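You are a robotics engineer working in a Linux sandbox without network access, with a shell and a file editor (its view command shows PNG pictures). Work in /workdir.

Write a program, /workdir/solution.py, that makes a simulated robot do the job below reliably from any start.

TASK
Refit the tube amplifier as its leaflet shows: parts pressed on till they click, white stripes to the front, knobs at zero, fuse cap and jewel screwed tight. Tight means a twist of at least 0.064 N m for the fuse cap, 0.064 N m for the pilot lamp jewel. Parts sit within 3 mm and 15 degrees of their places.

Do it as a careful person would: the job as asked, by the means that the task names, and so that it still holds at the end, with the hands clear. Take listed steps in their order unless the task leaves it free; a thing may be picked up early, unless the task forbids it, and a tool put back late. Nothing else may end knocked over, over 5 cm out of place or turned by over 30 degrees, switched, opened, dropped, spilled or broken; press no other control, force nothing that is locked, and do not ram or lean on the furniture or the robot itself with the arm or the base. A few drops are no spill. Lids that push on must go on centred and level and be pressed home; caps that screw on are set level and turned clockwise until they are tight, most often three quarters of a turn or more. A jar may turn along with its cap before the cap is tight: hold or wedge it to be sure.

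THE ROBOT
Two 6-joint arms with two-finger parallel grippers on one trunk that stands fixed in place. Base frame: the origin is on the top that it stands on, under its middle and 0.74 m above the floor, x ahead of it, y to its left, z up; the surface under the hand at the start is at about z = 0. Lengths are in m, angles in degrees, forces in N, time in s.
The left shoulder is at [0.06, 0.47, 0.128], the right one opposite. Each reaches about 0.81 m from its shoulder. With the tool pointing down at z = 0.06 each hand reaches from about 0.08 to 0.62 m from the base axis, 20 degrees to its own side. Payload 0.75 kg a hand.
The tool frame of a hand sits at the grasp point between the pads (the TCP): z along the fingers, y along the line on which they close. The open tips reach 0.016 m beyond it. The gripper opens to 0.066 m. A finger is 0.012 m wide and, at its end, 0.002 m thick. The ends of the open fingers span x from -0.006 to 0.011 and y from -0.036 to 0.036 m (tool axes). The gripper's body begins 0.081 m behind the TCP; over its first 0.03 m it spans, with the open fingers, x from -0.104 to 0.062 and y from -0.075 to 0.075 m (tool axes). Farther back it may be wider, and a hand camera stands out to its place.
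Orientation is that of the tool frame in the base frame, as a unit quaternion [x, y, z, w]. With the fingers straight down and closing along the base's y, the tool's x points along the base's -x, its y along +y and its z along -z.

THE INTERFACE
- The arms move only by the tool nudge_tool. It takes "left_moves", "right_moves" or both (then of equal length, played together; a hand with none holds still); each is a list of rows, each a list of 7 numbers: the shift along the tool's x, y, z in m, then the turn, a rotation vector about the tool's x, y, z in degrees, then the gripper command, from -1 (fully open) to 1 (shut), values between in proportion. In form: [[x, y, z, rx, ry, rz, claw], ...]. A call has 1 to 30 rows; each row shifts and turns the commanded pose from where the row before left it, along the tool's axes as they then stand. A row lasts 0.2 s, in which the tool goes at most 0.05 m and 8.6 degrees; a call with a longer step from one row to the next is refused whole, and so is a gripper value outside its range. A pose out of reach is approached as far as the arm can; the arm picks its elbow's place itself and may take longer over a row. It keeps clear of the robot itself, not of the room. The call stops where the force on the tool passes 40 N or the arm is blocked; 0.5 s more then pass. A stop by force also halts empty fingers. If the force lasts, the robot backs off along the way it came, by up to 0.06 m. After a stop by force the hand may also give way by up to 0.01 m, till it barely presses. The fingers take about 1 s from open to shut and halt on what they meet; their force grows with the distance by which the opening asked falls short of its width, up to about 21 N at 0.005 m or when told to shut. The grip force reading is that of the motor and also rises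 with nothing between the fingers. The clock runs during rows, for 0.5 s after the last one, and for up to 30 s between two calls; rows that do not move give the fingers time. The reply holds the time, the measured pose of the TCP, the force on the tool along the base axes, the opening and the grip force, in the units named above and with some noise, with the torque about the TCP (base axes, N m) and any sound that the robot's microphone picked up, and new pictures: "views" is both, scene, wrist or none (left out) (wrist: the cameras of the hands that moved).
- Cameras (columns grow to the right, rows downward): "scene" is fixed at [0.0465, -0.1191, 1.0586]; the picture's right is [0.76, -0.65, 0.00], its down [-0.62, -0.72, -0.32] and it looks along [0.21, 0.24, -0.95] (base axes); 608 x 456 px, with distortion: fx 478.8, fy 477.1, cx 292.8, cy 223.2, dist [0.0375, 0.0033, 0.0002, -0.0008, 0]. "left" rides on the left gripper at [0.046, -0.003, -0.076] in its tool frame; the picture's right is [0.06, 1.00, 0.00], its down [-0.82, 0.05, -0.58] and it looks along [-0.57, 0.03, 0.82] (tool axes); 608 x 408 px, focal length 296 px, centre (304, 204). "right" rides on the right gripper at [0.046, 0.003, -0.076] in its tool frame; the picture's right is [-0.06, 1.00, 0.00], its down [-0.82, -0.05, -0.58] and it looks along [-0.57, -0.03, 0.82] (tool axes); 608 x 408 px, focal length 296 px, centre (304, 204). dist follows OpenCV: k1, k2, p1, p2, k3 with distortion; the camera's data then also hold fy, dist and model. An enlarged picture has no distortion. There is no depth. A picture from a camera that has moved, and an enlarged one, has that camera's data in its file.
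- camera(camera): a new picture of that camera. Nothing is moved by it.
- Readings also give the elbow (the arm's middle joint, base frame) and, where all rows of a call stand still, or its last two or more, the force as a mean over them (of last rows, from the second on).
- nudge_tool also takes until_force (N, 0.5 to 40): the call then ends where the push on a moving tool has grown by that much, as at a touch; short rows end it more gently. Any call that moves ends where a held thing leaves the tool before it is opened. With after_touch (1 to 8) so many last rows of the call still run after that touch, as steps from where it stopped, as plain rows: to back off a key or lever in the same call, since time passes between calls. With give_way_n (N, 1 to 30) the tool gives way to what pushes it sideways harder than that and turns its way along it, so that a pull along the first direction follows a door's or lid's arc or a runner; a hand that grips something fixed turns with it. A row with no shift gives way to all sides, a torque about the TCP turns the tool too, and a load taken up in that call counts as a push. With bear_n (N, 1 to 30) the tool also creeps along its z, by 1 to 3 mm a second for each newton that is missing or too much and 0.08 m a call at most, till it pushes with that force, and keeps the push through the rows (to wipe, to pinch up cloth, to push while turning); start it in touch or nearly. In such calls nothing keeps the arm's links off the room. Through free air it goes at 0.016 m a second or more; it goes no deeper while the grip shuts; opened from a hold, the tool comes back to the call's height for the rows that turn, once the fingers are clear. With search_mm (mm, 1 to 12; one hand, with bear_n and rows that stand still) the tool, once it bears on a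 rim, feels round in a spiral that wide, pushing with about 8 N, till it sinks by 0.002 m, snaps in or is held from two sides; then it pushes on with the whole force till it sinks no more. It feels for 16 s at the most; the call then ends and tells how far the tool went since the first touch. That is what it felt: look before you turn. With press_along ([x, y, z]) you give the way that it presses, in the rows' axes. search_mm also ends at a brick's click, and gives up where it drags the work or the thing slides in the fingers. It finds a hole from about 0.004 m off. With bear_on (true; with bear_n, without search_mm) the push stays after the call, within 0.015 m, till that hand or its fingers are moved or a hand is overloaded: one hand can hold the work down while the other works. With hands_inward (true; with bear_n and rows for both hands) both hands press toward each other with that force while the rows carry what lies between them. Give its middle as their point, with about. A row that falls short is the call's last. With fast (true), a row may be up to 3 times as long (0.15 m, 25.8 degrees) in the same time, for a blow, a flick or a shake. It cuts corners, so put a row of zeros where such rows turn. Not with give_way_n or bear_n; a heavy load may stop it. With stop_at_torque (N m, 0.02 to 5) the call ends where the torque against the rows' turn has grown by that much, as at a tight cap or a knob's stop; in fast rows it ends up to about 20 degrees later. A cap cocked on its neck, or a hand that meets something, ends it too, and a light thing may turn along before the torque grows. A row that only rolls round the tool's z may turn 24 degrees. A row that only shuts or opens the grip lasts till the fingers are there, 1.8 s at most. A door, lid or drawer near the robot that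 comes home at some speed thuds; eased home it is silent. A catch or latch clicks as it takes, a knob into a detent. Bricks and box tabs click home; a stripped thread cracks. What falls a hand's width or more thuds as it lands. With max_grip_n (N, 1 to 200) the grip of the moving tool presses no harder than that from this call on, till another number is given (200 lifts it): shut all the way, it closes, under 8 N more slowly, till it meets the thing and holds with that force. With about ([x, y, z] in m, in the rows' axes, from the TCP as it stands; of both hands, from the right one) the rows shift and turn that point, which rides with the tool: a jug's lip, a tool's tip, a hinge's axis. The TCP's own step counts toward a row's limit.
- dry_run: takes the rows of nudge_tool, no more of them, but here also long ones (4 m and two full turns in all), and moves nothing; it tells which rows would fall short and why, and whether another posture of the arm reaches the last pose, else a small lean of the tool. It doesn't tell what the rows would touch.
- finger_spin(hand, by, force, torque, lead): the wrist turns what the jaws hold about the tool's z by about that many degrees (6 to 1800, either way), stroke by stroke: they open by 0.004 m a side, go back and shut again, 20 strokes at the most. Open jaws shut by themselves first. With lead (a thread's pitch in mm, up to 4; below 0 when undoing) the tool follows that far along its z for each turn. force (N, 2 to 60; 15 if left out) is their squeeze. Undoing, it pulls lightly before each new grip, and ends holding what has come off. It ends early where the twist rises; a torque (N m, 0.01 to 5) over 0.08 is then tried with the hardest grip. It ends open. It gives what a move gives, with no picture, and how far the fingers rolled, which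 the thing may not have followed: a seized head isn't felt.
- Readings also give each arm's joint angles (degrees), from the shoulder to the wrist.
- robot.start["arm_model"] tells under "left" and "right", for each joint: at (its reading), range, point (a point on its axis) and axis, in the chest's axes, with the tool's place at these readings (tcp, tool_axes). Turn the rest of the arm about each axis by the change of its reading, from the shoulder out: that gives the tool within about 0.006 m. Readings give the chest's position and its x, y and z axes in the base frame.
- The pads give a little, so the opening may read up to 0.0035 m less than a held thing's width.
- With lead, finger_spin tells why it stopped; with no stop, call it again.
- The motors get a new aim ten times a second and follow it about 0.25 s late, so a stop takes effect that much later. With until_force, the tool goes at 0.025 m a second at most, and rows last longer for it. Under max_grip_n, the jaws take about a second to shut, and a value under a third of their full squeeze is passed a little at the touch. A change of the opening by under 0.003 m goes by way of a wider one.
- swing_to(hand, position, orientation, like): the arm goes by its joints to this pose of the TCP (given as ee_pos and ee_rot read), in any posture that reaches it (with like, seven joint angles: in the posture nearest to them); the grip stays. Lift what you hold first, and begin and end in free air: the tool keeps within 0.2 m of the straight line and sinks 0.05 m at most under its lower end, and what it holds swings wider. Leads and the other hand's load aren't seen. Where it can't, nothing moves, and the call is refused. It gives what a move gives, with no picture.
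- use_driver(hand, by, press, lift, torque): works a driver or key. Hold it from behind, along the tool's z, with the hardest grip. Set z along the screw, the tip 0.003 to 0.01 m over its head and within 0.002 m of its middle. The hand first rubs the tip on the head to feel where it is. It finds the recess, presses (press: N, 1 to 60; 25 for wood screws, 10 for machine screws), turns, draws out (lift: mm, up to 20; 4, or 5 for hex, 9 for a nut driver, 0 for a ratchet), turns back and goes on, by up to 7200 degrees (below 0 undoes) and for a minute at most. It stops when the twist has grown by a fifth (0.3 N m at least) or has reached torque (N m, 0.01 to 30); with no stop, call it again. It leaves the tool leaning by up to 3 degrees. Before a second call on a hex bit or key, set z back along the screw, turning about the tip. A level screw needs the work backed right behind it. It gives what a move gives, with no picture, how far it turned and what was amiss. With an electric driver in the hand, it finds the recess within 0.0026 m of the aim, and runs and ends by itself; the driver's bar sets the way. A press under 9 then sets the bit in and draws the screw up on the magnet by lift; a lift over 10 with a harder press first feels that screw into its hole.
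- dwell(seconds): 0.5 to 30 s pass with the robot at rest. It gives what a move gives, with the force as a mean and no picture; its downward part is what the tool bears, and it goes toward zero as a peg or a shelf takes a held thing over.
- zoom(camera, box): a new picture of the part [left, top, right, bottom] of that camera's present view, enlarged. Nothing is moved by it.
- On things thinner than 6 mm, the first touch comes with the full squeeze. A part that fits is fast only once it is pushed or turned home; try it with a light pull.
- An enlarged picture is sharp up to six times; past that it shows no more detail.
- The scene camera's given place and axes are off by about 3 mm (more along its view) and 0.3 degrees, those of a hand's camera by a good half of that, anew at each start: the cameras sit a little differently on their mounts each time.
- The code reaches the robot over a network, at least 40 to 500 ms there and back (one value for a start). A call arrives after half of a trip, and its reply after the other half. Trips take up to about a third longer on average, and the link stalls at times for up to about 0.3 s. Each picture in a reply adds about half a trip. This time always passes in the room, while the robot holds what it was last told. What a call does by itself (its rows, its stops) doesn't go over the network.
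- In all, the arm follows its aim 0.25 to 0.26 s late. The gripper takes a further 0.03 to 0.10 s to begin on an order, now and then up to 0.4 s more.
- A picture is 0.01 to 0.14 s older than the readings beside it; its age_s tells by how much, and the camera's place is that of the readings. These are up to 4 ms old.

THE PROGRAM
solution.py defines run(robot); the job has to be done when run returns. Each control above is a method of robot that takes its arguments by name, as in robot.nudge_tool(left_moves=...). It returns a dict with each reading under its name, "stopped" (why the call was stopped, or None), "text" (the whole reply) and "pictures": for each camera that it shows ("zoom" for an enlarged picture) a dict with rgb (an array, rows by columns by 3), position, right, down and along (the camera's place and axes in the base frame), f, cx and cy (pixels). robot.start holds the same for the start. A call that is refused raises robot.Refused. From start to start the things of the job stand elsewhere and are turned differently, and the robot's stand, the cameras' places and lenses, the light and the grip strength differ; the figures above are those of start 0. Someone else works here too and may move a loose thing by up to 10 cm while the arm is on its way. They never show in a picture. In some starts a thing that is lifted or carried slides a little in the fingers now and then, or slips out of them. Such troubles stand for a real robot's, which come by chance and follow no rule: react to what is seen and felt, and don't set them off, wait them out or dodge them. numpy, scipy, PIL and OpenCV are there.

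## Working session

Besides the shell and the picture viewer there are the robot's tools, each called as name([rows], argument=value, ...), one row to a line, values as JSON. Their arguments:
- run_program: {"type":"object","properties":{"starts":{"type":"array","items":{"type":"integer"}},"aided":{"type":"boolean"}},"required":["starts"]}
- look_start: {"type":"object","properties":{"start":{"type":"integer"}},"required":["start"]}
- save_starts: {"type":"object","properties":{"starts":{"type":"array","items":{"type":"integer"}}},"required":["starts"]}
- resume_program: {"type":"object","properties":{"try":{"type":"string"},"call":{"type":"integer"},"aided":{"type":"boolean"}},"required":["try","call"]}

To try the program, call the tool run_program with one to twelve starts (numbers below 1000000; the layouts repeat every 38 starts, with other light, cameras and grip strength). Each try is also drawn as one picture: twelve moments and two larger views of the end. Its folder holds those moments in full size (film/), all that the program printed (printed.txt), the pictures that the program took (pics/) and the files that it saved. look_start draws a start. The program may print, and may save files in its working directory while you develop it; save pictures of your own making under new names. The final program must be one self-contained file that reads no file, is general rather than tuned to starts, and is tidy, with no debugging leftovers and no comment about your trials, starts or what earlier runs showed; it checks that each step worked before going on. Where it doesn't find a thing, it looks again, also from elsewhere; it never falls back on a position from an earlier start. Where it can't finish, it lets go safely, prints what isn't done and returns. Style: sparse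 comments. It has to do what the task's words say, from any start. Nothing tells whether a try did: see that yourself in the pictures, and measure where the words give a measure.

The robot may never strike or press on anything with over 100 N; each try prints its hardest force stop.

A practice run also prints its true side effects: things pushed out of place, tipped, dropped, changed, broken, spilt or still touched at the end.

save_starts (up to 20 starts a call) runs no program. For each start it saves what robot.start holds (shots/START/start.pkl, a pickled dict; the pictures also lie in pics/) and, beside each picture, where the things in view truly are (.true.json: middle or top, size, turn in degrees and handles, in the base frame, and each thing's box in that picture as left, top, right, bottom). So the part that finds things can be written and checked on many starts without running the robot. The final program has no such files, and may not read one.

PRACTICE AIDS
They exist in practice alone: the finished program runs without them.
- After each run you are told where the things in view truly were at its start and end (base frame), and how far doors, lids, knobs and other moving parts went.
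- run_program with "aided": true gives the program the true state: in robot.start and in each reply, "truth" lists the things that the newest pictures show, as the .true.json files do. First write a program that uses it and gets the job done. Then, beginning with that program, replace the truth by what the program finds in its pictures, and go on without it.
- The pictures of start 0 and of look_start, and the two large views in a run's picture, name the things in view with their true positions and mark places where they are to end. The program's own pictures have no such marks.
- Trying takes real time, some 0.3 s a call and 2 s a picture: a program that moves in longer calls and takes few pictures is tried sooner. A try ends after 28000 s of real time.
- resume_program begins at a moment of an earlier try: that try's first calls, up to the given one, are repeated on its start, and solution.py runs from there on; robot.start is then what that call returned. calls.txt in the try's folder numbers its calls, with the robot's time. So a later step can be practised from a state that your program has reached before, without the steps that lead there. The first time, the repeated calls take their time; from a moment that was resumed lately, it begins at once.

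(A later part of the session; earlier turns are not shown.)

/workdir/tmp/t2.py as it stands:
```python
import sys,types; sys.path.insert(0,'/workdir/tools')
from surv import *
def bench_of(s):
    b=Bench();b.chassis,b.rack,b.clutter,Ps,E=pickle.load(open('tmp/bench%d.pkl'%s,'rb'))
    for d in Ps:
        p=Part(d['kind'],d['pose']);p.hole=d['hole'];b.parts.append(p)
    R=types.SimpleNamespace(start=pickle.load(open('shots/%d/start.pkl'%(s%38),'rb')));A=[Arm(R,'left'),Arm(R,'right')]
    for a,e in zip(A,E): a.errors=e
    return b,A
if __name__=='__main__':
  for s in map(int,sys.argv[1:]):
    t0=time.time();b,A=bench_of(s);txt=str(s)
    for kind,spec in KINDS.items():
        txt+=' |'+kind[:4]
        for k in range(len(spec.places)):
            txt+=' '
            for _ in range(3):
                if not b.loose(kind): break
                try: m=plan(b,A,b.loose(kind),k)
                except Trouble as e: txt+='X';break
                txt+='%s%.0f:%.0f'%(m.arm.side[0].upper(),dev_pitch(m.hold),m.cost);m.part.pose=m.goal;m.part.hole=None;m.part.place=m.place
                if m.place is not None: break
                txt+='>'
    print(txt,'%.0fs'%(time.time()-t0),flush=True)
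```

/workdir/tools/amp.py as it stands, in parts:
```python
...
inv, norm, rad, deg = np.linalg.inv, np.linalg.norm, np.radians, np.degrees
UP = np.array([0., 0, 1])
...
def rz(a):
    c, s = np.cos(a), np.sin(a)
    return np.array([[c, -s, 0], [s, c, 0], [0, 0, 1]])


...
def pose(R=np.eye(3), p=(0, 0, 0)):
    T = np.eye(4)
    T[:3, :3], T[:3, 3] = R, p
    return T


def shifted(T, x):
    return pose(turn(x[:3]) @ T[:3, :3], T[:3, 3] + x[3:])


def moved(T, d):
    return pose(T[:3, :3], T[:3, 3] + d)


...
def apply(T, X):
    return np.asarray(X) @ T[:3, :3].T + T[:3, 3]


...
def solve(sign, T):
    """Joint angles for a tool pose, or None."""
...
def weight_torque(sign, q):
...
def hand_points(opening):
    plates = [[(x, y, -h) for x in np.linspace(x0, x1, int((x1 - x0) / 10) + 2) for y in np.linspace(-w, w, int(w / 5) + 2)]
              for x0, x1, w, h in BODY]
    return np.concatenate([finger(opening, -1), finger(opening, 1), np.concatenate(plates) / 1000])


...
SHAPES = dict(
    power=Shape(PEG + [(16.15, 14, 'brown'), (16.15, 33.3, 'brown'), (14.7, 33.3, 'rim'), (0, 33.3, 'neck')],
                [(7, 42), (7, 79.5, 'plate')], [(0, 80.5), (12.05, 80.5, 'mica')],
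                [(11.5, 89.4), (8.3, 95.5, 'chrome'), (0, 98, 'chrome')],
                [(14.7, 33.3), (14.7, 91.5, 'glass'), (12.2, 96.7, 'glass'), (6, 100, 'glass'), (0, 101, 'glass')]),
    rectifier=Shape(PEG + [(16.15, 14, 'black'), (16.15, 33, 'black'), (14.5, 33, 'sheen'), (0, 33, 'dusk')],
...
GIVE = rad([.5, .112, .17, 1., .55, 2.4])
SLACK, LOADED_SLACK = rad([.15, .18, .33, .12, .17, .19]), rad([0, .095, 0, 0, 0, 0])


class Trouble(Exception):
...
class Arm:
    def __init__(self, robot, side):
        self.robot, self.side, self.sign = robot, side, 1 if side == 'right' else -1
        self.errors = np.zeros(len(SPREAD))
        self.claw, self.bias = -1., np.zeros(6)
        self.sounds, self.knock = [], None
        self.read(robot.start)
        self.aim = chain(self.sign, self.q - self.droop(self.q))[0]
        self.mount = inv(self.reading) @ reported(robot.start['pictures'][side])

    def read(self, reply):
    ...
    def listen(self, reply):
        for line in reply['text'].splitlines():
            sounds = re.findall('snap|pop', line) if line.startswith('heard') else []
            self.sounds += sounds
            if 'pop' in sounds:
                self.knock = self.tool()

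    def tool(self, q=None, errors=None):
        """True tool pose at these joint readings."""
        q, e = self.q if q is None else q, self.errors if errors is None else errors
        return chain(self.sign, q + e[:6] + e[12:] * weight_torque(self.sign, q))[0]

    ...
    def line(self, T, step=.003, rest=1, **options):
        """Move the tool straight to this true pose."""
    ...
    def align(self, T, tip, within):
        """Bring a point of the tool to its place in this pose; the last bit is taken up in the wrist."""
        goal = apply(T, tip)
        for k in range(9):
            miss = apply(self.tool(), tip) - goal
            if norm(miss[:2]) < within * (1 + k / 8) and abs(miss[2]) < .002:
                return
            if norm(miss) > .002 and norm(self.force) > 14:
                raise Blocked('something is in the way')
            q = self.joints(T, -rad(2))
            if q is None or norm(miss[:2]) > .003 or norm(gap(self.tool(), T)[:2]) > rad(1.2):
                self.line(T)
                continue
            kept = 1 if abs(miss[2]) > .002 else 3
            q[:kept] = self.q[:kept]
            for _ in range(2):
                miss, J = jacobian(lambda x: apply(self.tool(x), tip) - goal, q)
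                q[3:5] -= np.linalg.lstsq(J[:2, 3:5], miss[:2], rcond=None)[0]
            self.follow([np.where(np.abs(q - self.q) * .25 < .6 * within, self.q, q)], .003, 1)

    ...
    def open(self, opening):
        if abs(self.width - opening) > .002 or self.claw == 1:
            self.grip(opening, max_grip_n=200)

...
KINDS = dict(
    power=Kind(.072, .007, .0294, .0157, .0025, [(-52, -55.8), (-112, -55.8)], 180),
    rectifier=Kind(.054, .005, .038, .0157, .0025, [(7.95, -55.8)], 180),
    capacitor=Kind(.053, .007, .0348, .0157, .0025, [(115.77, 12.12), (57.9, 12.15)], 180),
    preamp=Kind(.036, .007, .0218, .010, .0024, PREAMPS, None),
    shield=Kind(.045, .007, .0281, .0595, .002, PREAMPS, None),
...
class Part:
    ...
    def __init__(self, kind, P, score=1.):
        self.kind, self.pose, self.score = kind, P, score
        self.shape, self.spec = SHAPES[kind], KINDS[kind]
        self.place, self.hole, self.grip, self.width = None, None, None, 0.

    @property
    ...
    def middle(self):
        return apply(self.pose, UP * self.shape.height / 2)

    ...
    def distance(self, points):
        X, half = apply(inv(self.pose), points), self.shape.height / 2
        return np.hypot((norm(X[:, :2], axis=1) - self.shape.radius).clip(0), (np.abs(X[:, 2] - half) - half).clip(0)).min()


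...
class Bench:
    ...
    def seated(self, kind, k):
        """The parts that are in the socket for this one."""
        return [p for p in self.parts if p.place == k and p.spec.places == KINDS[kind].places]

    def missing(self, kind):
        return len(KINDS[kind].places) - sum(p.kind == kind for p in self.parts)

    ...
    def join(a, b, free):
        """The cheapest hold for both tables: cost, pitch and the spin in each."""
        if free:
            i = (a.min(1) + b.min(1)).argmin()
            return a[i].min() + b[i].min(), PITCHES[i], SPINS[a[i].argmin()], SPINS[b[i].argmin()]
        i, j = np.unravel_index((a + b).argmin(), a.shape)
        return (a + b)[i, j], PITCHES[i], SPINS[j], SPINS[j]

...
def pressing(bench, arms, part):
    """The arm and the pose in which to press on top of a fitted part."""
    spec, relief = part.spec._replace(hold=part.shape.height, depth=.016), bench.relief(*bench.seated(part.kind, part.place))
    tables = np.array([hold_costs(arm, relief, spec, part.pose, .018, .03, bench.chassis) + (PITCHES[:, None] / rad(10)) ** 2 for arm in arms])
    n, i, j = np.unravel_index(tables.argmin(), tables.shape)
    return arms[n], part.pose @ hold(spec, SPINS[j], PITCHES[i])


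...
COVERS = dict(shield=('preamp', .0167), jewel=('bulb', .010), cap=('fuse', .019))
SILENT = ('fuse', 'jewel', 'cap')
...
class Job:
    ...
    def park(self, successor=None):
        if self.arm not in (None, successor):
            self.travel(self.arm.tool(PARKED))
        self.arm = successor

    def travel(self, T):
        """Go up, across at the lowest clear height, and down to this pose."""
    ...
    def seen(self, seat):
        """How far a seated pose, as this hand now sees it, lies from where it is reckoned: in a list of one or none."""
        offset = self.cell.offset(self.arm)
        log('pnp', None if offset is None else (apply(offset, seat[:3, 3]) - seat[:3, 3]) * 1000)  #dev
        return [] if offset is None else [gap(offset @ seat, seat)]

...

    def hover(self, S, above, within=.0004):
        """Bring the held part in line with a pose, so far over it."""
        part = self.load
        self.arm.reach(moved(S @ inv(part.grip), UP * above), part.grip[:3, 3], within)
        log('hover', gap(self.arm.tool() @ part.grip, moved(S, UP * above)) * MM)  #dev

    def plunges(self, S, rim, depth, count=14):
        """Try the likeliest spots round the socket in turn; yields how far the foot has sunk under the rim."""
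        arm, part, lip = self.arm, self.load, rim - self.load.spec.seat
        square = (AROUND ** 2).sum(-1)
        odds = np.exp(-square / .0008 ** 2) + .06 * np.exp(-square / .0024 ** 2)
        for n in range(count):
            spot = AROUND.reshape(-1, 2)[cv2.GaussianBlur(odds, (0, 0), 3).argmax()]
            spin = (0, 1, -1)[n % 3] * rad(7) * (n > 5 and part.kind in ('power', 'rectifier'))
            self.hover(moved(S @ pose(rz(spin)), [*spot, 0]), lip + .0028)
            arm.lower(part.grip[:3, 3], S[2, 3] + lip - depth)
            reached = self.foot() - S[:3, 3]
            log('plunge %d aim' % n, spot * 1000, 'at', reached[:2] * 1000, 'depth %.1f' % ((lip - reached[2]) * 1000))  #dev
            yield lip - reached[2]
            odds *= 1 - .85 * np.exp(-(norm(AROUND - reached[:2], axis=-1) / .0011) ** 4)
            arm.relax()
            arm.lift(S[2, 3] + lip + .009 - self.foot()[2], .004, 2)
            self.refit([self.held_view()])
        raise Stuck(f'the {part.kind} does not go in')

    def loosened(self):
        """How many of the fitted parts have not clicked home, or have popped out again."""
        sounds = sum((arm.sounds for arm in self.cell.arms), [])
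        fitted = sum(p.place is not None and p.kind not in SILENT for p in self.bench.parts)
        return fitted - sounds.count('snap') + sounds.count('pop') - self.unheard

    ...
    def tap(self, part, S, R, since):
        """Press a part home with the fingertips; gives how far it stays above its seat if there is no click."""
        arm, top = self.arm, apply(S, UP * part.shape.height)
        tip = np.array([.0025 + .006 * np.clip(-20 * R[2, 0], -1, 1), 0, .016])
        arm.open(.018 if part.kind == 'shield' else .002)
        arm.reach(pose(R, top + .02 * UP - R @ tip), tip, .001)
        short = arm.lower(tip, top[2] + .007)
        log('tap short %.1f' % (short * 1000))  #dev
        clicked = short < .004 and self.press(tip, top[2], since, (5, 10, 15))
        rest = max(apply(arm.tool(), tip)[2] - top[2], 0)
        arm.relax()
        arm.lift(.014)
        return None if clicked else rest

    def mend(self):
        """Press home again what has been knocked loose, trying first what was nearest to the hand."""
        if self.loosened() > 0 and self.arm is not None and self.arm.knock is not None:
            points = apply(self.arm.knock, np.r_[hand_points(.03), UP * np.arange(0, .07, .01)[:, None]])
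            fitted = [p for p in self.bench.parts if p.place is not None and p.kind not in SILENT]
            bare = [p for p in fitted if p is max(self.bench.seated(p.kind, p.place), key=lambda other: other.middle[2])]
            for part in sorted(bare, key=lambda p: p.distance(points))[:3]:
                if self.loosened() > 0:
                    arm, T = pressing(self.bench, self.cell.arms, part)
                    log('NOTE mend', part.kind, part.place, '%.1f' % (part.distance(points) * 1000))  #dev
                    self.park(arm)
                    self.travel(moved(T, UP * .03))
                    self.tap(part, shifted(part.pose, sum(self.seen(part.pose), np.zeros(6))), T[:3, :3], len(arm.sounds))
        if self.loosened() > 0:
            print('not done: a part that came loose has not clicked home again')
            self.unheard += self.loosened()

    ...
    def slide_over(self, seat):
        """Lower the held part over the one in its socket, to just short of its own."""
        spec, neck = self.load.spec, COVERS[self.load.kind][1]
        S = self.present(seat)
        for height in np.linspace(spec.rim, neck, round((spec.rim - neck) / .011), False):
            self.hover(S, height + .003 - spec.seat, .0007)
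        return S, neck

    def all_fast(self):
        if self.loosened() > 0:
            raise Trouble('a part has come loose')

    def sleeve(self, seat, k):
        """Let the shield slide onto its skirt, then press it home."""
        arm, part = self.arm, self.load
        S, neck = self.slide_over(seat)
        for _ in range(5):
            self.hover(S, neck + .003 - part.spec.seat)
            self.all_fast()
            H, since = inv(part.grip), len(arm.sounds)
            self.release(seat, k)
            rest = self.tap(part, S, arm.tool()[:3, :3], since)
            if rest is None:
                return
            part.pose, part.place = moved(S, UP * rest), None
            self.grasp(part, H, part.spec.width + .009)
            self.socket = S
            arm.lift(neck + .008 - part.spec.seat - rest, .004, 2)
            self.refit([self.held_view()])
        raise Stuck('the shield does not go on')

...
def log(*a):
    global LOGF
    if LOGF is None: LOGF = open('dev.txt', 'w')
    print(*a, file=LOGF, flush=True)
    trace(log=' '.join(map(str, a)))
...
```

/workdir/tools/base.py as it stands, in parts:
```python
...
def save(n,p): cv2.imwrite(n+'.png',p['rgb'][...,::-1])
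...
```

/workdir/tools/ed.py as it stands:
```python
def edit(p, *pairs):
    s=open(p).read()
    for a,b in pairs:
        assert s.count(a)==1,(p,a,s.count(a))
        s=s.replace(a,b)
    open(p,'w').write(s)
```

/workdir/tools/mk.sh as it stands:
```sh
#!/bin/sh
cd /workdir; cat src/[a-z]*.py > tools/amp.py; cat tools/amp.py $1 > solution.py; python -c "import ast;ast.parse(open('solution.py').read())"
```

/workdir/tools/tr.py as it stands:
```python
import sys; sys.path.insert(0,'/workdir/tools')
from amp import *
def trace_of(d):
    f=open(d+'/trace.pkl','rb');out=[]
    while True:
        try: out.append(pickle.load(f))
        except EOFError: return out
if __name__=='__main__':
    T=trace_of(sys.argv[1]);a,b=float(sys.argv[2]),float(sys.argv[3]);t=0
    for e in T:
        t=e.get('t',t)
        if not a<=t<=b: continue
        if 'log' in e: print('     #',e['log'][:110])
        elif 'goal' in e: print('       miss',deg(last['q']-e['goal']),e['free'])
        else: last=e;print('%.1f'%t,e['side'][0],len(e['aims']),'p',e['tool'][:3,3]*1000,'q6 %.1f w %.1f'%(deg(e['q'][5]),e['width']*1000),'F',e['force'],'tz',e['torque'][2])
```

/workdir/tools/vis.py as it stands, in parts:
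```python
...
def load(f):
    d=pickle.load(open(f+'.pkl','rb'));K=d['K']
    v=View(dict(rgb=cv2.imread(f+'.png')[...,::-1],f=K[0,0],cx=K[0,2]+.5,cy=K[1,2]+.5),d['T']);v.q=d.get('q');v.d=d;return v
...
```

```bash
cd /workdir && cat > tmp/s2.py <<'E'
import sys,glob; sys.path.insert(0,'tools')
from tr import *
rows=[]
for d in sorted(glob.glob('runs/031*')):
    T=trace_of(d); prev={}
    for n,e in enumerate(T):
        if 'aims' not in e: continue
        sign=1 if e['side']=='right' else -1
        a=solve(sign,np.float64(e['aims'][-1]))
        if a is None: prev.pop(e['side'],None); continue
        e['aimed']=a; e['off']=a-e['q']+weight_torque(sign,e['q'])*GIVE
        e['slack']=SLACK+LOADED_SLACK*np.abs(weight_torque(sign,e['q']))
        p=prev.get(e['side']); prev[e['side']]=e
        if p is None or n+1>=len(T) or not T[n+1].get('free'): continue
        rows.append(np.r_[deg(a-p['aimed']),deg(e['q']-p['q']),deg(p['off']),deg(e['off']),deg(p['slack']),e['t']-p['t'],len(p['aims']),deg(p['bias'])])
R=np.array(rows);np.save('tmp/steps.npy',R);print(R.shape)
for j in range(5):
    m=(np.abs(R[:,j])<.03)&(np.abs(R[:,:6]).max(1)<2)
    print('joint',j,m.sum(),'slack',R[m,24+j].mean())
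    off,dq=R[m,12+j],R[m,6+j]
    for a,b in zip([-2,-.6,-.4,-.25,-.1,.1,.25,.4,.6],[-.6,-.4,-.25,-.1,.1,.25,.4,.6,2]):
        k=(off>=a)&(off<b)
        if k.sum()>2: print('  off %.2f..%.2f n %d dq mean %.3f sd %.3f max %.2f'%(a,b,k.sum(),dq[k].mean(),dq[k].std(),np.abs(dq[k]).max()))
E
python tmp/s2.py
```

```text
(6053, 38)
joint 0 2489 slack 0.15000000000000002
  off -0.60..-0.40 n 13 dq mean -0.054 sd 0.087 max 0.29
  off -0.40..-0.25 n 44 dq mean -0.063 sd 0.064 max 0.22
  off -0.25..-0.10 n 478 dq mean -0.027 sd 0.048 max 0.22
  off -0.10..0.10 n 1277 dq mean -0.001 sd 0.033 max 0.21
  off 0.10..0.25 n 551 dq mean 0.023 sd 0.051 max 0.32
  off 0.25..0.40 n 113 dq mean 0.067 sd 0.082 max 0.29
  off 0.40..0.60 n 13 dq mean 0.107 sd 0.112 max 0.36
joint 1 1801 slack 0.8173640862329629
  off -2.00..-0.60 n 575 dq mean -0.101 sd 0.120 max 0.90
  off -0.60..-0.40 n 112 dq mean -0.042 sd 0.050 max 0.38
  off -0.40..-0.25 n 12 dq mean -0.031 sd 0.017 max 0.07
  off -0.25..-0.10 n 9 dq mean -0.012 sd 0.018 max 0.05
  off -0.10..0.10 n 33 dq mean -0.015 sd 0.030 max 0.08
  off 0.10..0.25 n 21 dq mean 0.024 sd 0.029 max 0.09
  off 0.25..0.40 n 80 dq mean 0.024 sd 0.047 max 0.24
  off 0.40..0.60 n 251 dq mean 0.040 sd 0.059 max 0.35
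  off 0.60..2.00 n 705 dq mean 0.116 sd 0.147 max 1.22
joint 2 1717 slack 0.33
  off -2.00..-0.60 n 92 dq mean -0.372 sd 0.460 max 2.29
  off -0.60..-0.40 n 146 dq mean -0.118 sd 0.254 max 1.41
  off -0.40..-0.25 n 134 dq mean -0.072 sd 0.158 max 0.87
  off -0.25..-0.10 n 172 dq mean -0.016 sd 0.194 max 1.19
  off -0.10..0.10 n 283 dq mean 0.011 sd 0.157 max 0.90
  off 0.10..0.25 n 269 dq mean 0.050 sd 0.163 max 1.14
  off 0.25..0.40 n 244 dq mean 0.085 sd 0.151 max 0.78
  off 0.40..0.60 n 211 dq mean 0.156 sd 0.212 max 0.93
  off 0.60..2.00 n 152 dq mean 0.327 sd 0.339 max 2.03
joint 3 879 slack 0.12000000000000004
  off -0.60..-0.40 n 15 dq mean -0.161 sd 0.179 max 0.62
  off -0.40..-0.25 n 73 dq mean -0.122 sd 0.134 max 0.52
  off -0.25..-0.10 n 199 dq mean -0.053 sd 0.104 max 0.41
  off -0.10..0.10 n 310 dq mean 0.004 sd 0.089 max 0.34
  off 0.10..0.25 n 202 dq mean 0.058 sd 0.126 max 0.71
  off 0.25..0.40 n 64 dq mean 0.079 sd 0.117 max 0.46
  off 0.40..0.60 n 15 dq mean 0.236 sd 0.174 max 0.59
joint 4 495 slack 0.16999999999999996
  off -2.00..-0.60 n 13 dq mean -0.452 sd 0.352 max 1.12
  off -0.60..-0.40 n 36 dq mean -0.306 sd 0.254 max 0.86
  off -0.40..-0.25 n 63 dq mean -0.139 sd 0.211 max 0.69
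  off -0.25..-0.10 n 73 dq mean -0.129 sd 0.174 max 0.60
  off -0.10..0.10 n 101 dq mean -0.037 sd 0.213 max 0.78
  off 0.10..0.25 n 85 dq mean 0.061 sd 0.207 max 0.81
  off 0.25..0.40 n 56 dq mean 0.146 sd 0.232 max 0.81
  off 0.40..0.60 n 46 dq mean 0.155 sd 0.197 max 0.77
  off 0.60..2.00 n 20 dq mean 0.602 sd 0.564 max 1.88
```

```bash
cd /workdir && cat > tmp/s3.py <<'E'
import glob,re,numpy as np,collections
NUM=r'-?\d+\.\d*'
R=collections.defaultdict(list)
for f in sorted(glob.glob('runs/029*/dev.txt')+glob.glob('runs/03[01]*/dev.txt')):
    L=open(f).read().split('\n');cur=''
    for i,l in enumerate(L):
        if l.startswith('====='): cur=l.split()[1]
        if l.startswith('hover'): h=[float(x) for x in re.findall(NUM,l)]
        if l.startswith('plunge 0'):
            v=[float(x) for x in re.findall(NUM,l)]
            R[cur].append((np.hypot(*h[3:5]),np.hypot(v[2],v[3]),v[4]))
for k,r in R.items():
    r=np.array(r);ok=r[:,2]>(1.2 if k=='jewel' else 2.2)
    print(k,len(r),'ok %.2f'%ok.mean(),' | '.join('%s-%s: %d/%d'%(a,b,ok[(r[:,1]>=a)&(r[:,1]<b)].sum(),((r[:,1]>=a)&(r[:,1]<b)).sum()) for a,b in((0,.5),(.5,1),(1,1.5),(1.5,2),(2,9))))
    if k in('jewel','cap'): print(np.round(r[np.argsort(r[:,1])][:,1:].T,1))
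E
python tmp/s3.py; grep -n -B12 -A6 pop runs/031_start207/dev.txt | cut -c1-120
```

```text
power 71 ok 0.92 0-0.5: 37/39 | 0.5-1: 21/24 | 1-1.5: 7/7 | 1.5-2: 0/1 | 2-9: 0/0
rectifier 35 ok 0.91 0-0.5: 17/17 | 0.5-1: 10/11 | 1-1.5: 3/3 | 1.5-2: 0/2 | 2-9: 2/2
capacitor 69 ok 0.59 0-0.5: 18/21 | 0.5-1: 11/22 | 1-1.5: 9/16 | 1.5-2: 1/3 | 2-9: 2/7
preamp 98 ok 0.89 0-0.5: 56/56 | 0.5-1: 28/28 | 1-1.5: 3/3 | 1.5-2: 0/1 | 2-9: 0/10
bulb 32 ok 0.78 0-0.5: 9/10 | 0.5-1: 10/10 | 1-1.5: 4/4 | 1.5-2: 1/5 | 2-9: 1/3
fuse 33 ok 0.79 0-0.5: 7/7 | 0.5-1: 13/14 | 1-1.5: 6/8 | 1.5-2: 0/1 | 2-9: 0/3
jewel 32 ok 1.00 0-0.5: 12/12 | 0.5-1: 3/3 | 1-1.5: 6/6 | 1.5-2: 10/10 | 2-9: 1/1
[[0.1 0.1 0.1 0.2 0.2 0.2 0.3 0.3 0.4 0.4 0.4 0.4 0.7 0.7 0.9 1.  1.1 1.2
  1.3 1.4 1.5 1.6 1.6 1.6 1.7 1.8 1.9 1.9 2.  2.  2.  2.7]
 [2.5 2.6 2.1 2.1 2.5 2.  2.4 2.2 2.4 2.5 2.2 2.1 2.4 5.  1.6 1.7 1.5 2.1
  1.5 2.1 1.7 1.6 2.  1.8 1.7 1.4 2.2 2.6 2.1 1.7 2.8 2.3]]
cap 33 ok 0.88 0-0.5: 6/6 | 0.5-1: 11/12 | 1-1.5: 2/4 | 1.5-2: 5/5 | 2-9: 5/6
[[0.1 0.1 0.2 0.2 0.3 0.4 0.5 0.5 0.5 0.6 0.6 0.7 0.7 0.7 0.8 0.9 0.9 1.
  1.  1.2 1.3 1.4 1.6 1.6 1.6 1.7 1.9 2.  2.1 2.2 2.4 2.5 2.5]
 [3.1 4.9 2.9 4.2 4.3 3.2 5.  3.5 4.5 3.  4.3 2.6 4.4 4.3 3.  4.2 3.  1.7
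  2.8 0.8 5.  1.1 4.2 3.4 4.4 4.8 2.7 4.2 4.4 3.4 0.5 3.6 2.9]]
knob 168 ok 0.73 0-0.5: 39/43 | 0.5-1: 46/63 | 1-1.5: 22/33 | 1.5-2: 9/17 | 2-9: 6/12
179-refit [ 0.21 -0.13  0.    0.75  0.37  0.46] wide 0.74 score 0.75
180-pnp [-0.21 -0.1  -0.16]
181-refit [ 0.08 -0.03 -0.   -0.01 -0.09 -0.04] wide 0.74 score 0.74
182-hover [ 0.18  0.13 -0.1   0.3  -0.41 -0.16]
183-hover [ 0.19 -0.15  0.17  0.23  0.65 -1.57]
184-hover [-0.01  0.09 -0.18  0.46  0.11 -0.93]
185-hover [ 0.05 -0.05  0.04  0.66  0.4   1.17]
186-hover [ 0.05 -0.14 -0.35 -0.14 -0.55  0.28]
187-rest [ 0.23  0.11 -0.34 -1.29  0.46 17.96]
188-tap short 0.5
189-  !! t842  heard: snap
190-press 0 -0.5 ['snap']
191:  !! t843  heard: pop
192-done shield loosened 1 t 844 cpu 56
193-NOTE mend shield 2 0.0
194-pnp [-0.39 -0.53  0.47]
195-tap short -0.1
196-  !! t859  heard: snap
197-press 0 -1.2 ['snap']
```

```bash
cd /workdir && cat tools/ed.py && cat > tmp/e1.py <<'E'
import sys; sys.path.insert(0,'tools')
from ed import edit
edit('src/c_arm.py',
("""        self.sounds, self.knock = [], None
        self.read(robot.start)
""","""        self.read(robot.start)
        self.sounds, self.knock = [], Knock(0, self.reading)
"""),
("self.knock = self.tool()","self.knock = Knock(reply['t'], self.tool())"),
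("""rad([0, .095, 0, 0, 0, 0])
""","""rad([0, .095, 0, 0, 0, 0])
Knock = namedtuple('Knock', 'time tool')
"""),
("and abs(miss[2]) < .002:\n                return","and abs(miss[2]) < max(.002, 2 * within):\n                return"),
)
edit('src/e_bench.py',
("""        self.place, self.hole, self.grip, self.width = None, None, None, 0.
""","""        self.place, self.hole, self.grip, self.width, self.unpressed = None, None, None, 0., False
"""))
edit('src/g_job.py',
('''        if self.loosened() > 0 and self.arm is not None and self.arm.knock is not None:
            points = apply(self.arm.knock, np.r_[hand_points(.03), UP * np.arange(0, .07, .01)[:, None]])
            fitted = [p for p in self.bench.parts if p.place is not None and p.kind not in SILENT]
            bare = [p for p in fitted if p is max(self.bench.seated(p.kind, p.place), key=lambda other: other.middle[2])]
            for part in sorted(bare, key=lambda p: p.distance(points))[:3]:
                if self.loosened() > 0:
                    arm, T = pressing(self.bench, self.cell.arms, part)
                    log('NOTE mend', part.kind, part.place, '%.1f' % (part.distance(points) * 1000))  #dev
                    self.park(arm)
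                    self.travel(moved(T, UP * .03))
                    self.tap(part, shifted(part.pose, sum(self.seen(part.pose), np.zeros(6))), T[:3, :3], len(arm.sounds))
        if self.loosened() > 0:
''','''        pressed = []
        while self.loosened() > 0 and len(pressed) < 6:
            knock = max((arm.knock for arm in self.cell.arms), key=lambda knock: knock.time)
            points = apply(knock.tool, np.r_[hand_points(.03), UP * np.arange(0, .07, .01)[:, None]])
            bare = [p for p in self.bench.parts if p.place is not None and p.kind not in SILENT and not self.bench.covered(p)]
            if not bare:
                break
            part = min(bare, key=lambda p: p.distance(points) - .1 * p.unpressed + .03 * pressed.count(p))
            arm, T = pressing(self.bench, self.cell.arms, part)
            log('NOTE mend', part.kind, part.place, '%.1f' % (part.distance(points) * 1000))  #dev
            self.park(arm)
            self.travel(moved(T, UP * .03))
            self.tap(part, shifted(part.pose, sum(self.seen(part.pose), np.zeros(6))), T[:3, :3], len(arm.sounds))
            pressed.append(part)
        if self.loosened() > 0:
'''),
("""        rest = max(apply(arm.tool(), tip)[2] - top[2], 0)
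""","""        rest, part.unpressed = max(apply(arm.tool(), tip)[2] - top[2], 0), False
"""),
("""            self.hover(moved(S @ pose(rz(spin)), [*spot, 0]), lip + .0028)
""","""            self.hover(moved(S @ pose(rz(spin)), [*spot, 0]), lip + .0028, .001 if part.kind in COVERS else .0004)
"""),
("""        for height in np.linspace(spec.rim, neck, round((spec.rim - neck) / .011), False):
            self.hover(S, height + .003 - spec.seat, .0007)
""","""        for height in np.linspace(spec.rim, neck, round((spec.rim - neck) / .011), False):
            self.hover(S, height + .003 - spec.seat, .0007 if height == spec.rim else .0018)
"""),
("""            self.hover(S, neck + .003 - part.spec.seat)
            self.all_fast()
            H, since = inv(part.grip), len(arm.sounds)
""","""            self.hover(S, neck + .003 - part.spec.seat, .0015)
            self.all_fast()
            H, since, part.unpressed = inv(part.grip), len(arm.sounds), True
"""),
("def hover(self, S, above, within=.0004):","def hover(self, S, above, within):"),
)
edit('src/e_bench.py',
('''    def missing(self, kind):
''','''    def covered(self, part):
        return any(other.middle[2] > part.middle[2] for other in self.seated(part.kind, part.place))

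    def missing(self, kind):
'''))
E
python tmp/e1.py && grep -n "hover(" src/g_job.py && python - <<'E'
import sys; sys.path.insert(0,'/workdir/tools')
from amp import *
for k in KINDS: print(k, SHAPES[k].height, KINDS[k].seat+SHAPES[k].height/2)
E
```

```text
def edit(p, *pairs):
    s=open(p).read()
    for a,b in pairs:
        assert s.count(a)==1,(p,a,s.count(a))
        s=s.replace(a,b)
    open(p,'w').write(s)
179:        self.hover(P, .005, .001)
215:    def hover(self, S, above, within):
229:            self.hover(moved(S @ pose(rz(spin)), [*spot, 0]), lip + .0028, .001 if part.kind in COVERS else .0004)
323:            self.hover(S, height + .003 - spec.seat, .0007 if height == spec.rim else .0018)
335:            self.hover(S, neck + .003 - part.spec.seat, .0015)
power 0.1 0.052500000000000005
rectifier 0.091 0.048
capacitor 0.076 0.0405
preamp 0.057 0.0309
shield 0.0633 0.03365
bulb 0.026600000000000002 0.013300000000000001
fuse 0.032 0.017
jewel 0.0296 0.0188
cap 0.0275 0.02525
knob 0.019100000000000002 0.013550000000000001
```

```bash
cd /workdir && cat > tmp/x_pop.py <<'E'

ONLY = {209: [('bulb', 0), ('jewel', 0), ('preamp', 1), ('shield', 1)], 210: [('bulb', 0), ('jewel', 0), ('fuse', 0), ('cap', 0), ('preamp', 2), ('shield', 2)]}
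POPPED = set()
old_slide = Job.slide_over
def slide_over(self, seat):
    out = old_slide(self, seat)
    kind = self.load.kind
    if kind in ('jewel', 'shield') and kind not in POPPED:
        POPPED.add(kind)
        T = self.arm.tool()
        for d in (.0025, -.003, .004, -.0045, .0055):
            self.arm.line(moved(T, [d, 0, .002]), free=False)
            self.arm.line(moved(T, [d, 0, .008]), free=False)
            log('NOTE shove', d, self.arm.force)
            if self.loosened() > 0: break
        self.arm.line(moved(T, [0, 0, .004]), free=False)
    return out
Job.slide_over = slide_over
E
sh tools/mk.sh && python tools/mock.py 114 2>&1 | tail -3 && sh tools/mk.sh tmp/x_pop.py
```

```text
sim 1237 calls 544 pics 77 cpu 41
```

run_program(starts=[209,210])

```text
start 209: the program ran to its end; ended at 654 s after 380 calls; force stops 0; side effects: none; picture: runs/032_start209/film.png
truly, at the start (base frame, m): power tube middle [0.364, 0.332, 0.057], turned -72.0 degrees; power tube middle [0.307, 0.227, 0.057], turned -127.0 degrees; rectifier tube middle [0.361, 0.226, 0.052], turned -42.0 degrees; filter capacitor middle [0.508, 0.044, 0.038], turned -173.0 degrees; filter capacitor middle [0.456, 0.413, 0.038], turned -96.0 degrees; preamp tube middle [0.309, 0.28, 0.042], turned -92.0 degrees; tube shield middle [0.496, -0.11, 0.032], turned 134.0 degrees; preamp tube middle [0.256, 0.334, 0.042], turned -52.0 degrees; tube shield middle [0.499, -0.19, 0.032], turned 93.0 degrees; preamp tube middle [0.253, 0.228, 0.042], turned -12.0 degrees; tube shield middle [0.505, -0.25, 0.032], turned -70.0 degrees; amplifier knob middle [0.204, -0.191, 0.01], turned -122.0 degrees; amplifier knob middle [0.137, -0.125, 0.01], turned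 -69.0 degrees; amplifier knob middle [0.321, -0.169, 0.01], turned -59.0 degrees; amplifier knob middle [0.279, -0.234, 0.01], turned -99.0 degrees; amplifier knob middle [0.343, -0.233, 0.01], turned -92.0 degrees
truly, at the end (base frame, m): cartridge fuse middle [0.199, 0.23, 0.02], turned 88.0 degrees; power tube middle [0.364, 0.332, 0.057], turned -72.0 degrees; power tube middle [0.307, 0.227, 0.057], turned -127.0 degrees; rectifier tube middle [0.361, 0.226, 0.052], turned -42.0 degrees; filter capacitor middle [0.508, 0.044, 0.038], turned -173.0 degrees; filter capacitor middle [0.456, 0.413, 0.038], turned -96.0 degrees; preamp tube middle [0.309, 0.28, 0.042], turned -92.0 degrees; tube shield middle [0.496, -0.11, 0.032], turned 134.0 degrees; preamp tube middle [0.331, 0.072, 0.086], turned -81.0 degrees; tube shield middle [0.331, 0.072, 0.089], turned -58.0 degrees; preamp tube middle [0.253, 0.228, 0.042], turned -12.0 degrees; tube shield middle [0.505, -0.25, 0.032], turned -70.0 degrees; amplifier knob middle [0.204, -0.191, 0.01], turned -122.0 degrees; amplifier knob middle [0.137, -0.125, 0.01], turned -69.0 degrees; amplifier knob middle [0.321, -0.169, 0.01], turned -59.0 degrees; amplifier knob middle [0.279, -0.234, 0.01], turned -99.0 degrees

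start 210: the program ran to its end; ended at 998 s after 604 calls; force stops 0; side effects: none; picture: runs/032_start210/film.png
truly, at the start (base frame, m): cartridge fuse middle [0.308, 0.229, 0.02], turned 96.0 degrees; power tube middle [0.459, 0.351, 0.057], turned -64.0 degrees; power tube middle [0.416, 0.24, 0.057], turned -119.0 degrees; rectifier tube middle [0.469, 0.245, 0.052], turned -34.0 degrees; filter capacitor middle [0.274, 0.434, 0.038], turned 43.0 degrees; filter capacitor middle [0.14, 0.293, 0.038], turned -162.0 degrees; preamp tube middle [0.411, 0.293, 0.042], turned -84.0 degrees; tube shield middle [0.164, -0.138, 0.032], turned -24.0 degrees; preamp tube middle [0.352, 0.34, 0.042], turned -44.0 degrees; tube shield middle [0.455, -0.239, 0.032], turned 118.0 degrees; preamp tube middle [0.362, 0.235, 0.042], turned -4.0 degrees; tube shield middle [0.094, -0.184, 0.032], turned -132.0 degrees; amplifier knob middle [0.268, -0.195, 0.01], turned -113.0 degrees; amplifier knob middle [0.187, -0.227, 0.01], turned -104.0 degrees; amplifier knob middle [0.334, -0.169, 0.01], turned 171.0 degrees; amplifier knob middle [0.237, -0.265, 0.01], turned -104.0 degrees
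truly, at the end (base frame, m): cartridge fuse middle [0.273, -0.11, 0.073], turned 65.0 degrees; power tube middle [0.458, 0.351, 0.057], turned -65.0 degrees; power tube middle [0.414, 0.241, 0.057], turned -119.0 degrees; rectifier tube middle [0.468, 0.246, 0.052], turned -34.0 degrees; filter capacitor middle [0.274, 0.434, 0.038], turned 43.0 degrees; filter capacitor middle [0.14, 0.293, 0.038], turned -162.0 degrees; preamp tube middle [0.409, 0.294, 0.042], turned -84.0 degrees; tube shield middle [0.331, 0.127, 0.089], turned 95.0 degrees; tube shield middle [0.455, -0.239, 0.032], turned 118.0 degrees; preamp tube middle [0.36, 0.236, 0.042], turned -4.0 degrees; tube shield middle [0.094, -0.184, 0.032], turned -132.0 degrees; amplifier knob middle [0.268, -0.195, 0.01], turned -113.0 degrees; amplifier knob middle [0.187, -0.227, 0.01], turned -104.0 degrees; amplifier knob middle [0.334, -0.169, 0.01], turned 171.0 degrees; amplifier knob middle [0.237, -0.265, 0.01], turned -104.0 degrees; amplifier knob middle [0.477, -0.171, 0.01], turned -94.0 degrees
```

```bash
cd /workdir && python tools/sum.py -a -w420 runs/032_start209 runs/032_start210; grep -h "shove\|pop\|mend" runs/032*/dev.txt | cut -c1-110
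```

```text
# 032_start209 t 648 plain 0 | 
    ?bul.55>.80 SURVEY[][]
   preamp1 l c0.0 p0: ex.73 5.3 P0:-0.1!
   shield1 r c5.0 p0 stage: ex.88 s4.2
   shield1 l c0.0 p0: ex.87 <NOTE shove 0.0025 [-0.5 -0.4 -2.4]> <NOTE shove -0.003 [ 1.7 -0.7 -2.9]> <NOTE shove 0.004 [ 0.3 -0.5 -1.5]> <pop> <NOTE shove -0.0045 [ 1.1 -0.5 -1. ]> <a part has come loose> [2° 0.6 3.1 .90] s4.4 <NOTE mend preamp 1 0.0> s-0.7 P5:-1.5!
   shield1 l c0.0 p0: ex.90 s-0.1 P5:-1.3!
   bulb0 r c1.0 p-8: ex.75 1.8 2.1 2.5 P5:-0.5!
   jewel0 r c10.8 p8 stage: ex.58 s5.5
   jewel0 r c5.3 p0: ex.62 roll0+25 <NOTE shove 0.0025 [ 0.   0.5 -2.4]> <NOTE shove -0.003 [ 0.   0.4 -2.4]> <NOTE shove 0.004 [ 1.   1.4 -0.9]> <NOTE shove -0.0045 [-0.6 -0.5 -1.8]> <NOTE shove 0.0055 [-0.6 -3.7 -1.1]> 2.6 tight1084/9.5
# 032_start210 t 993 plain 0 | 
    ?bul.67>.77 SURVEY[][]
   preamp2 l c0.0 p0: ex.68 6.0 P0:-0.0!
   shield2 l c3.3 p16: ex.71 <NOTE shove 0.0025 [-0.3  0.5 -2. ]> <NOTE shove -0.003 [ 1.6 -0.3 -1.4]> <pop> <NOTE shove 0.004 [ 0.   0.2 -2. ]> <a part has come loose> s4.1 <NOTE mend preamp 2 0.6> s1.5 P5:-0.8!
   shield2 l c0.0 p0: ex.87 s1.5 P5:-0.7! <pop> <NOTE mend shield 2 0.0> s-0.3 P0:-1.1!
   bulb0 l c4.8 p16: ex.74 2.9 P5:-1.0!
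   fuse0 l c7.1 p16: ex.57 3.0 2.8 s0.7
   jewel0 r c13.4 p-24 stage: ex.13 <the jewel is not where it was seen> SURVEY[][]
   jewel0 r c10.7 p-8 stage: ex.59 s4.2
   jewel0 r c5.3 p0: ex.65 roll0+25 <NOTE shove 0.0025 [ 0.8  1.5 -2.1]> <NOTE shove -0.003 [ 0.2  0.3 -2.2]> <NOTE shove 0.004 [ 0.1  0.4 -2.9]> <pop> <NOTE shove -0.0045 [ 0.4  0.7 -1.3]> 1.9 <a part has come loose> s4.2 <NOTE mend bulb 0 0.0> s-0.9 P0:1.5!
   jewel0 r c8.2 p0: ex.65 roll0+25 2.0 tight1109/7.0
   cap0 r c5.3 p0: ex.49 roll0+25 4.4 tight1002/2.1
NOTE shove 0.0025 [-0.5 -0.4 -2.4]
NOTE shove -0.003 [ 1.7 -0.7 -2.9]
NOTE shove 0.004 [ 0.3 -0.5 -1.5]
  !! t290  heard: pop
NOTE shove -0.0045 [ 1.1 -0.5 -1. ]
NOTE mend preamp 1 0.0
NOTE shove 0.0025 [ 0.   0.5 -2.4]
NOTE shove -0.003 [ 0.   0.4 -2.4]
NOTE shove 0.004 [ 1.   1.4 -0.9]
NOTE shove -0.0045 [-0.6 -0.5 -1.8]
NOTE shove 0.0055 [-0.6 -3.7 -1.1]
NOTE shove 0.0025 [-0.3  0.5 -2. ]
NOTE shove -0.003 [ 1.6 -0.3 -1.4]
  !! t260  heard: pop
NOTE shove 0.004 [ 0.   0.2 -2. ]
NOTE mend preamp 2 0.6
  !! t354  heard: pop
NOTE mend shield 2 0.0
NOTE shove 0.0025 [ 0.8  1.5 -2.1]
NOTE shove -0.003 [ 0.2  0.3 -2.2]
NOTE shove 0.004 [ 0.1  0.4 -2.9]
  !! t632  heard: pop
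NOTE shove -0.0045 [ 0.4  0.7 -1.3]
NOTE mend bulb 0 0.0
```

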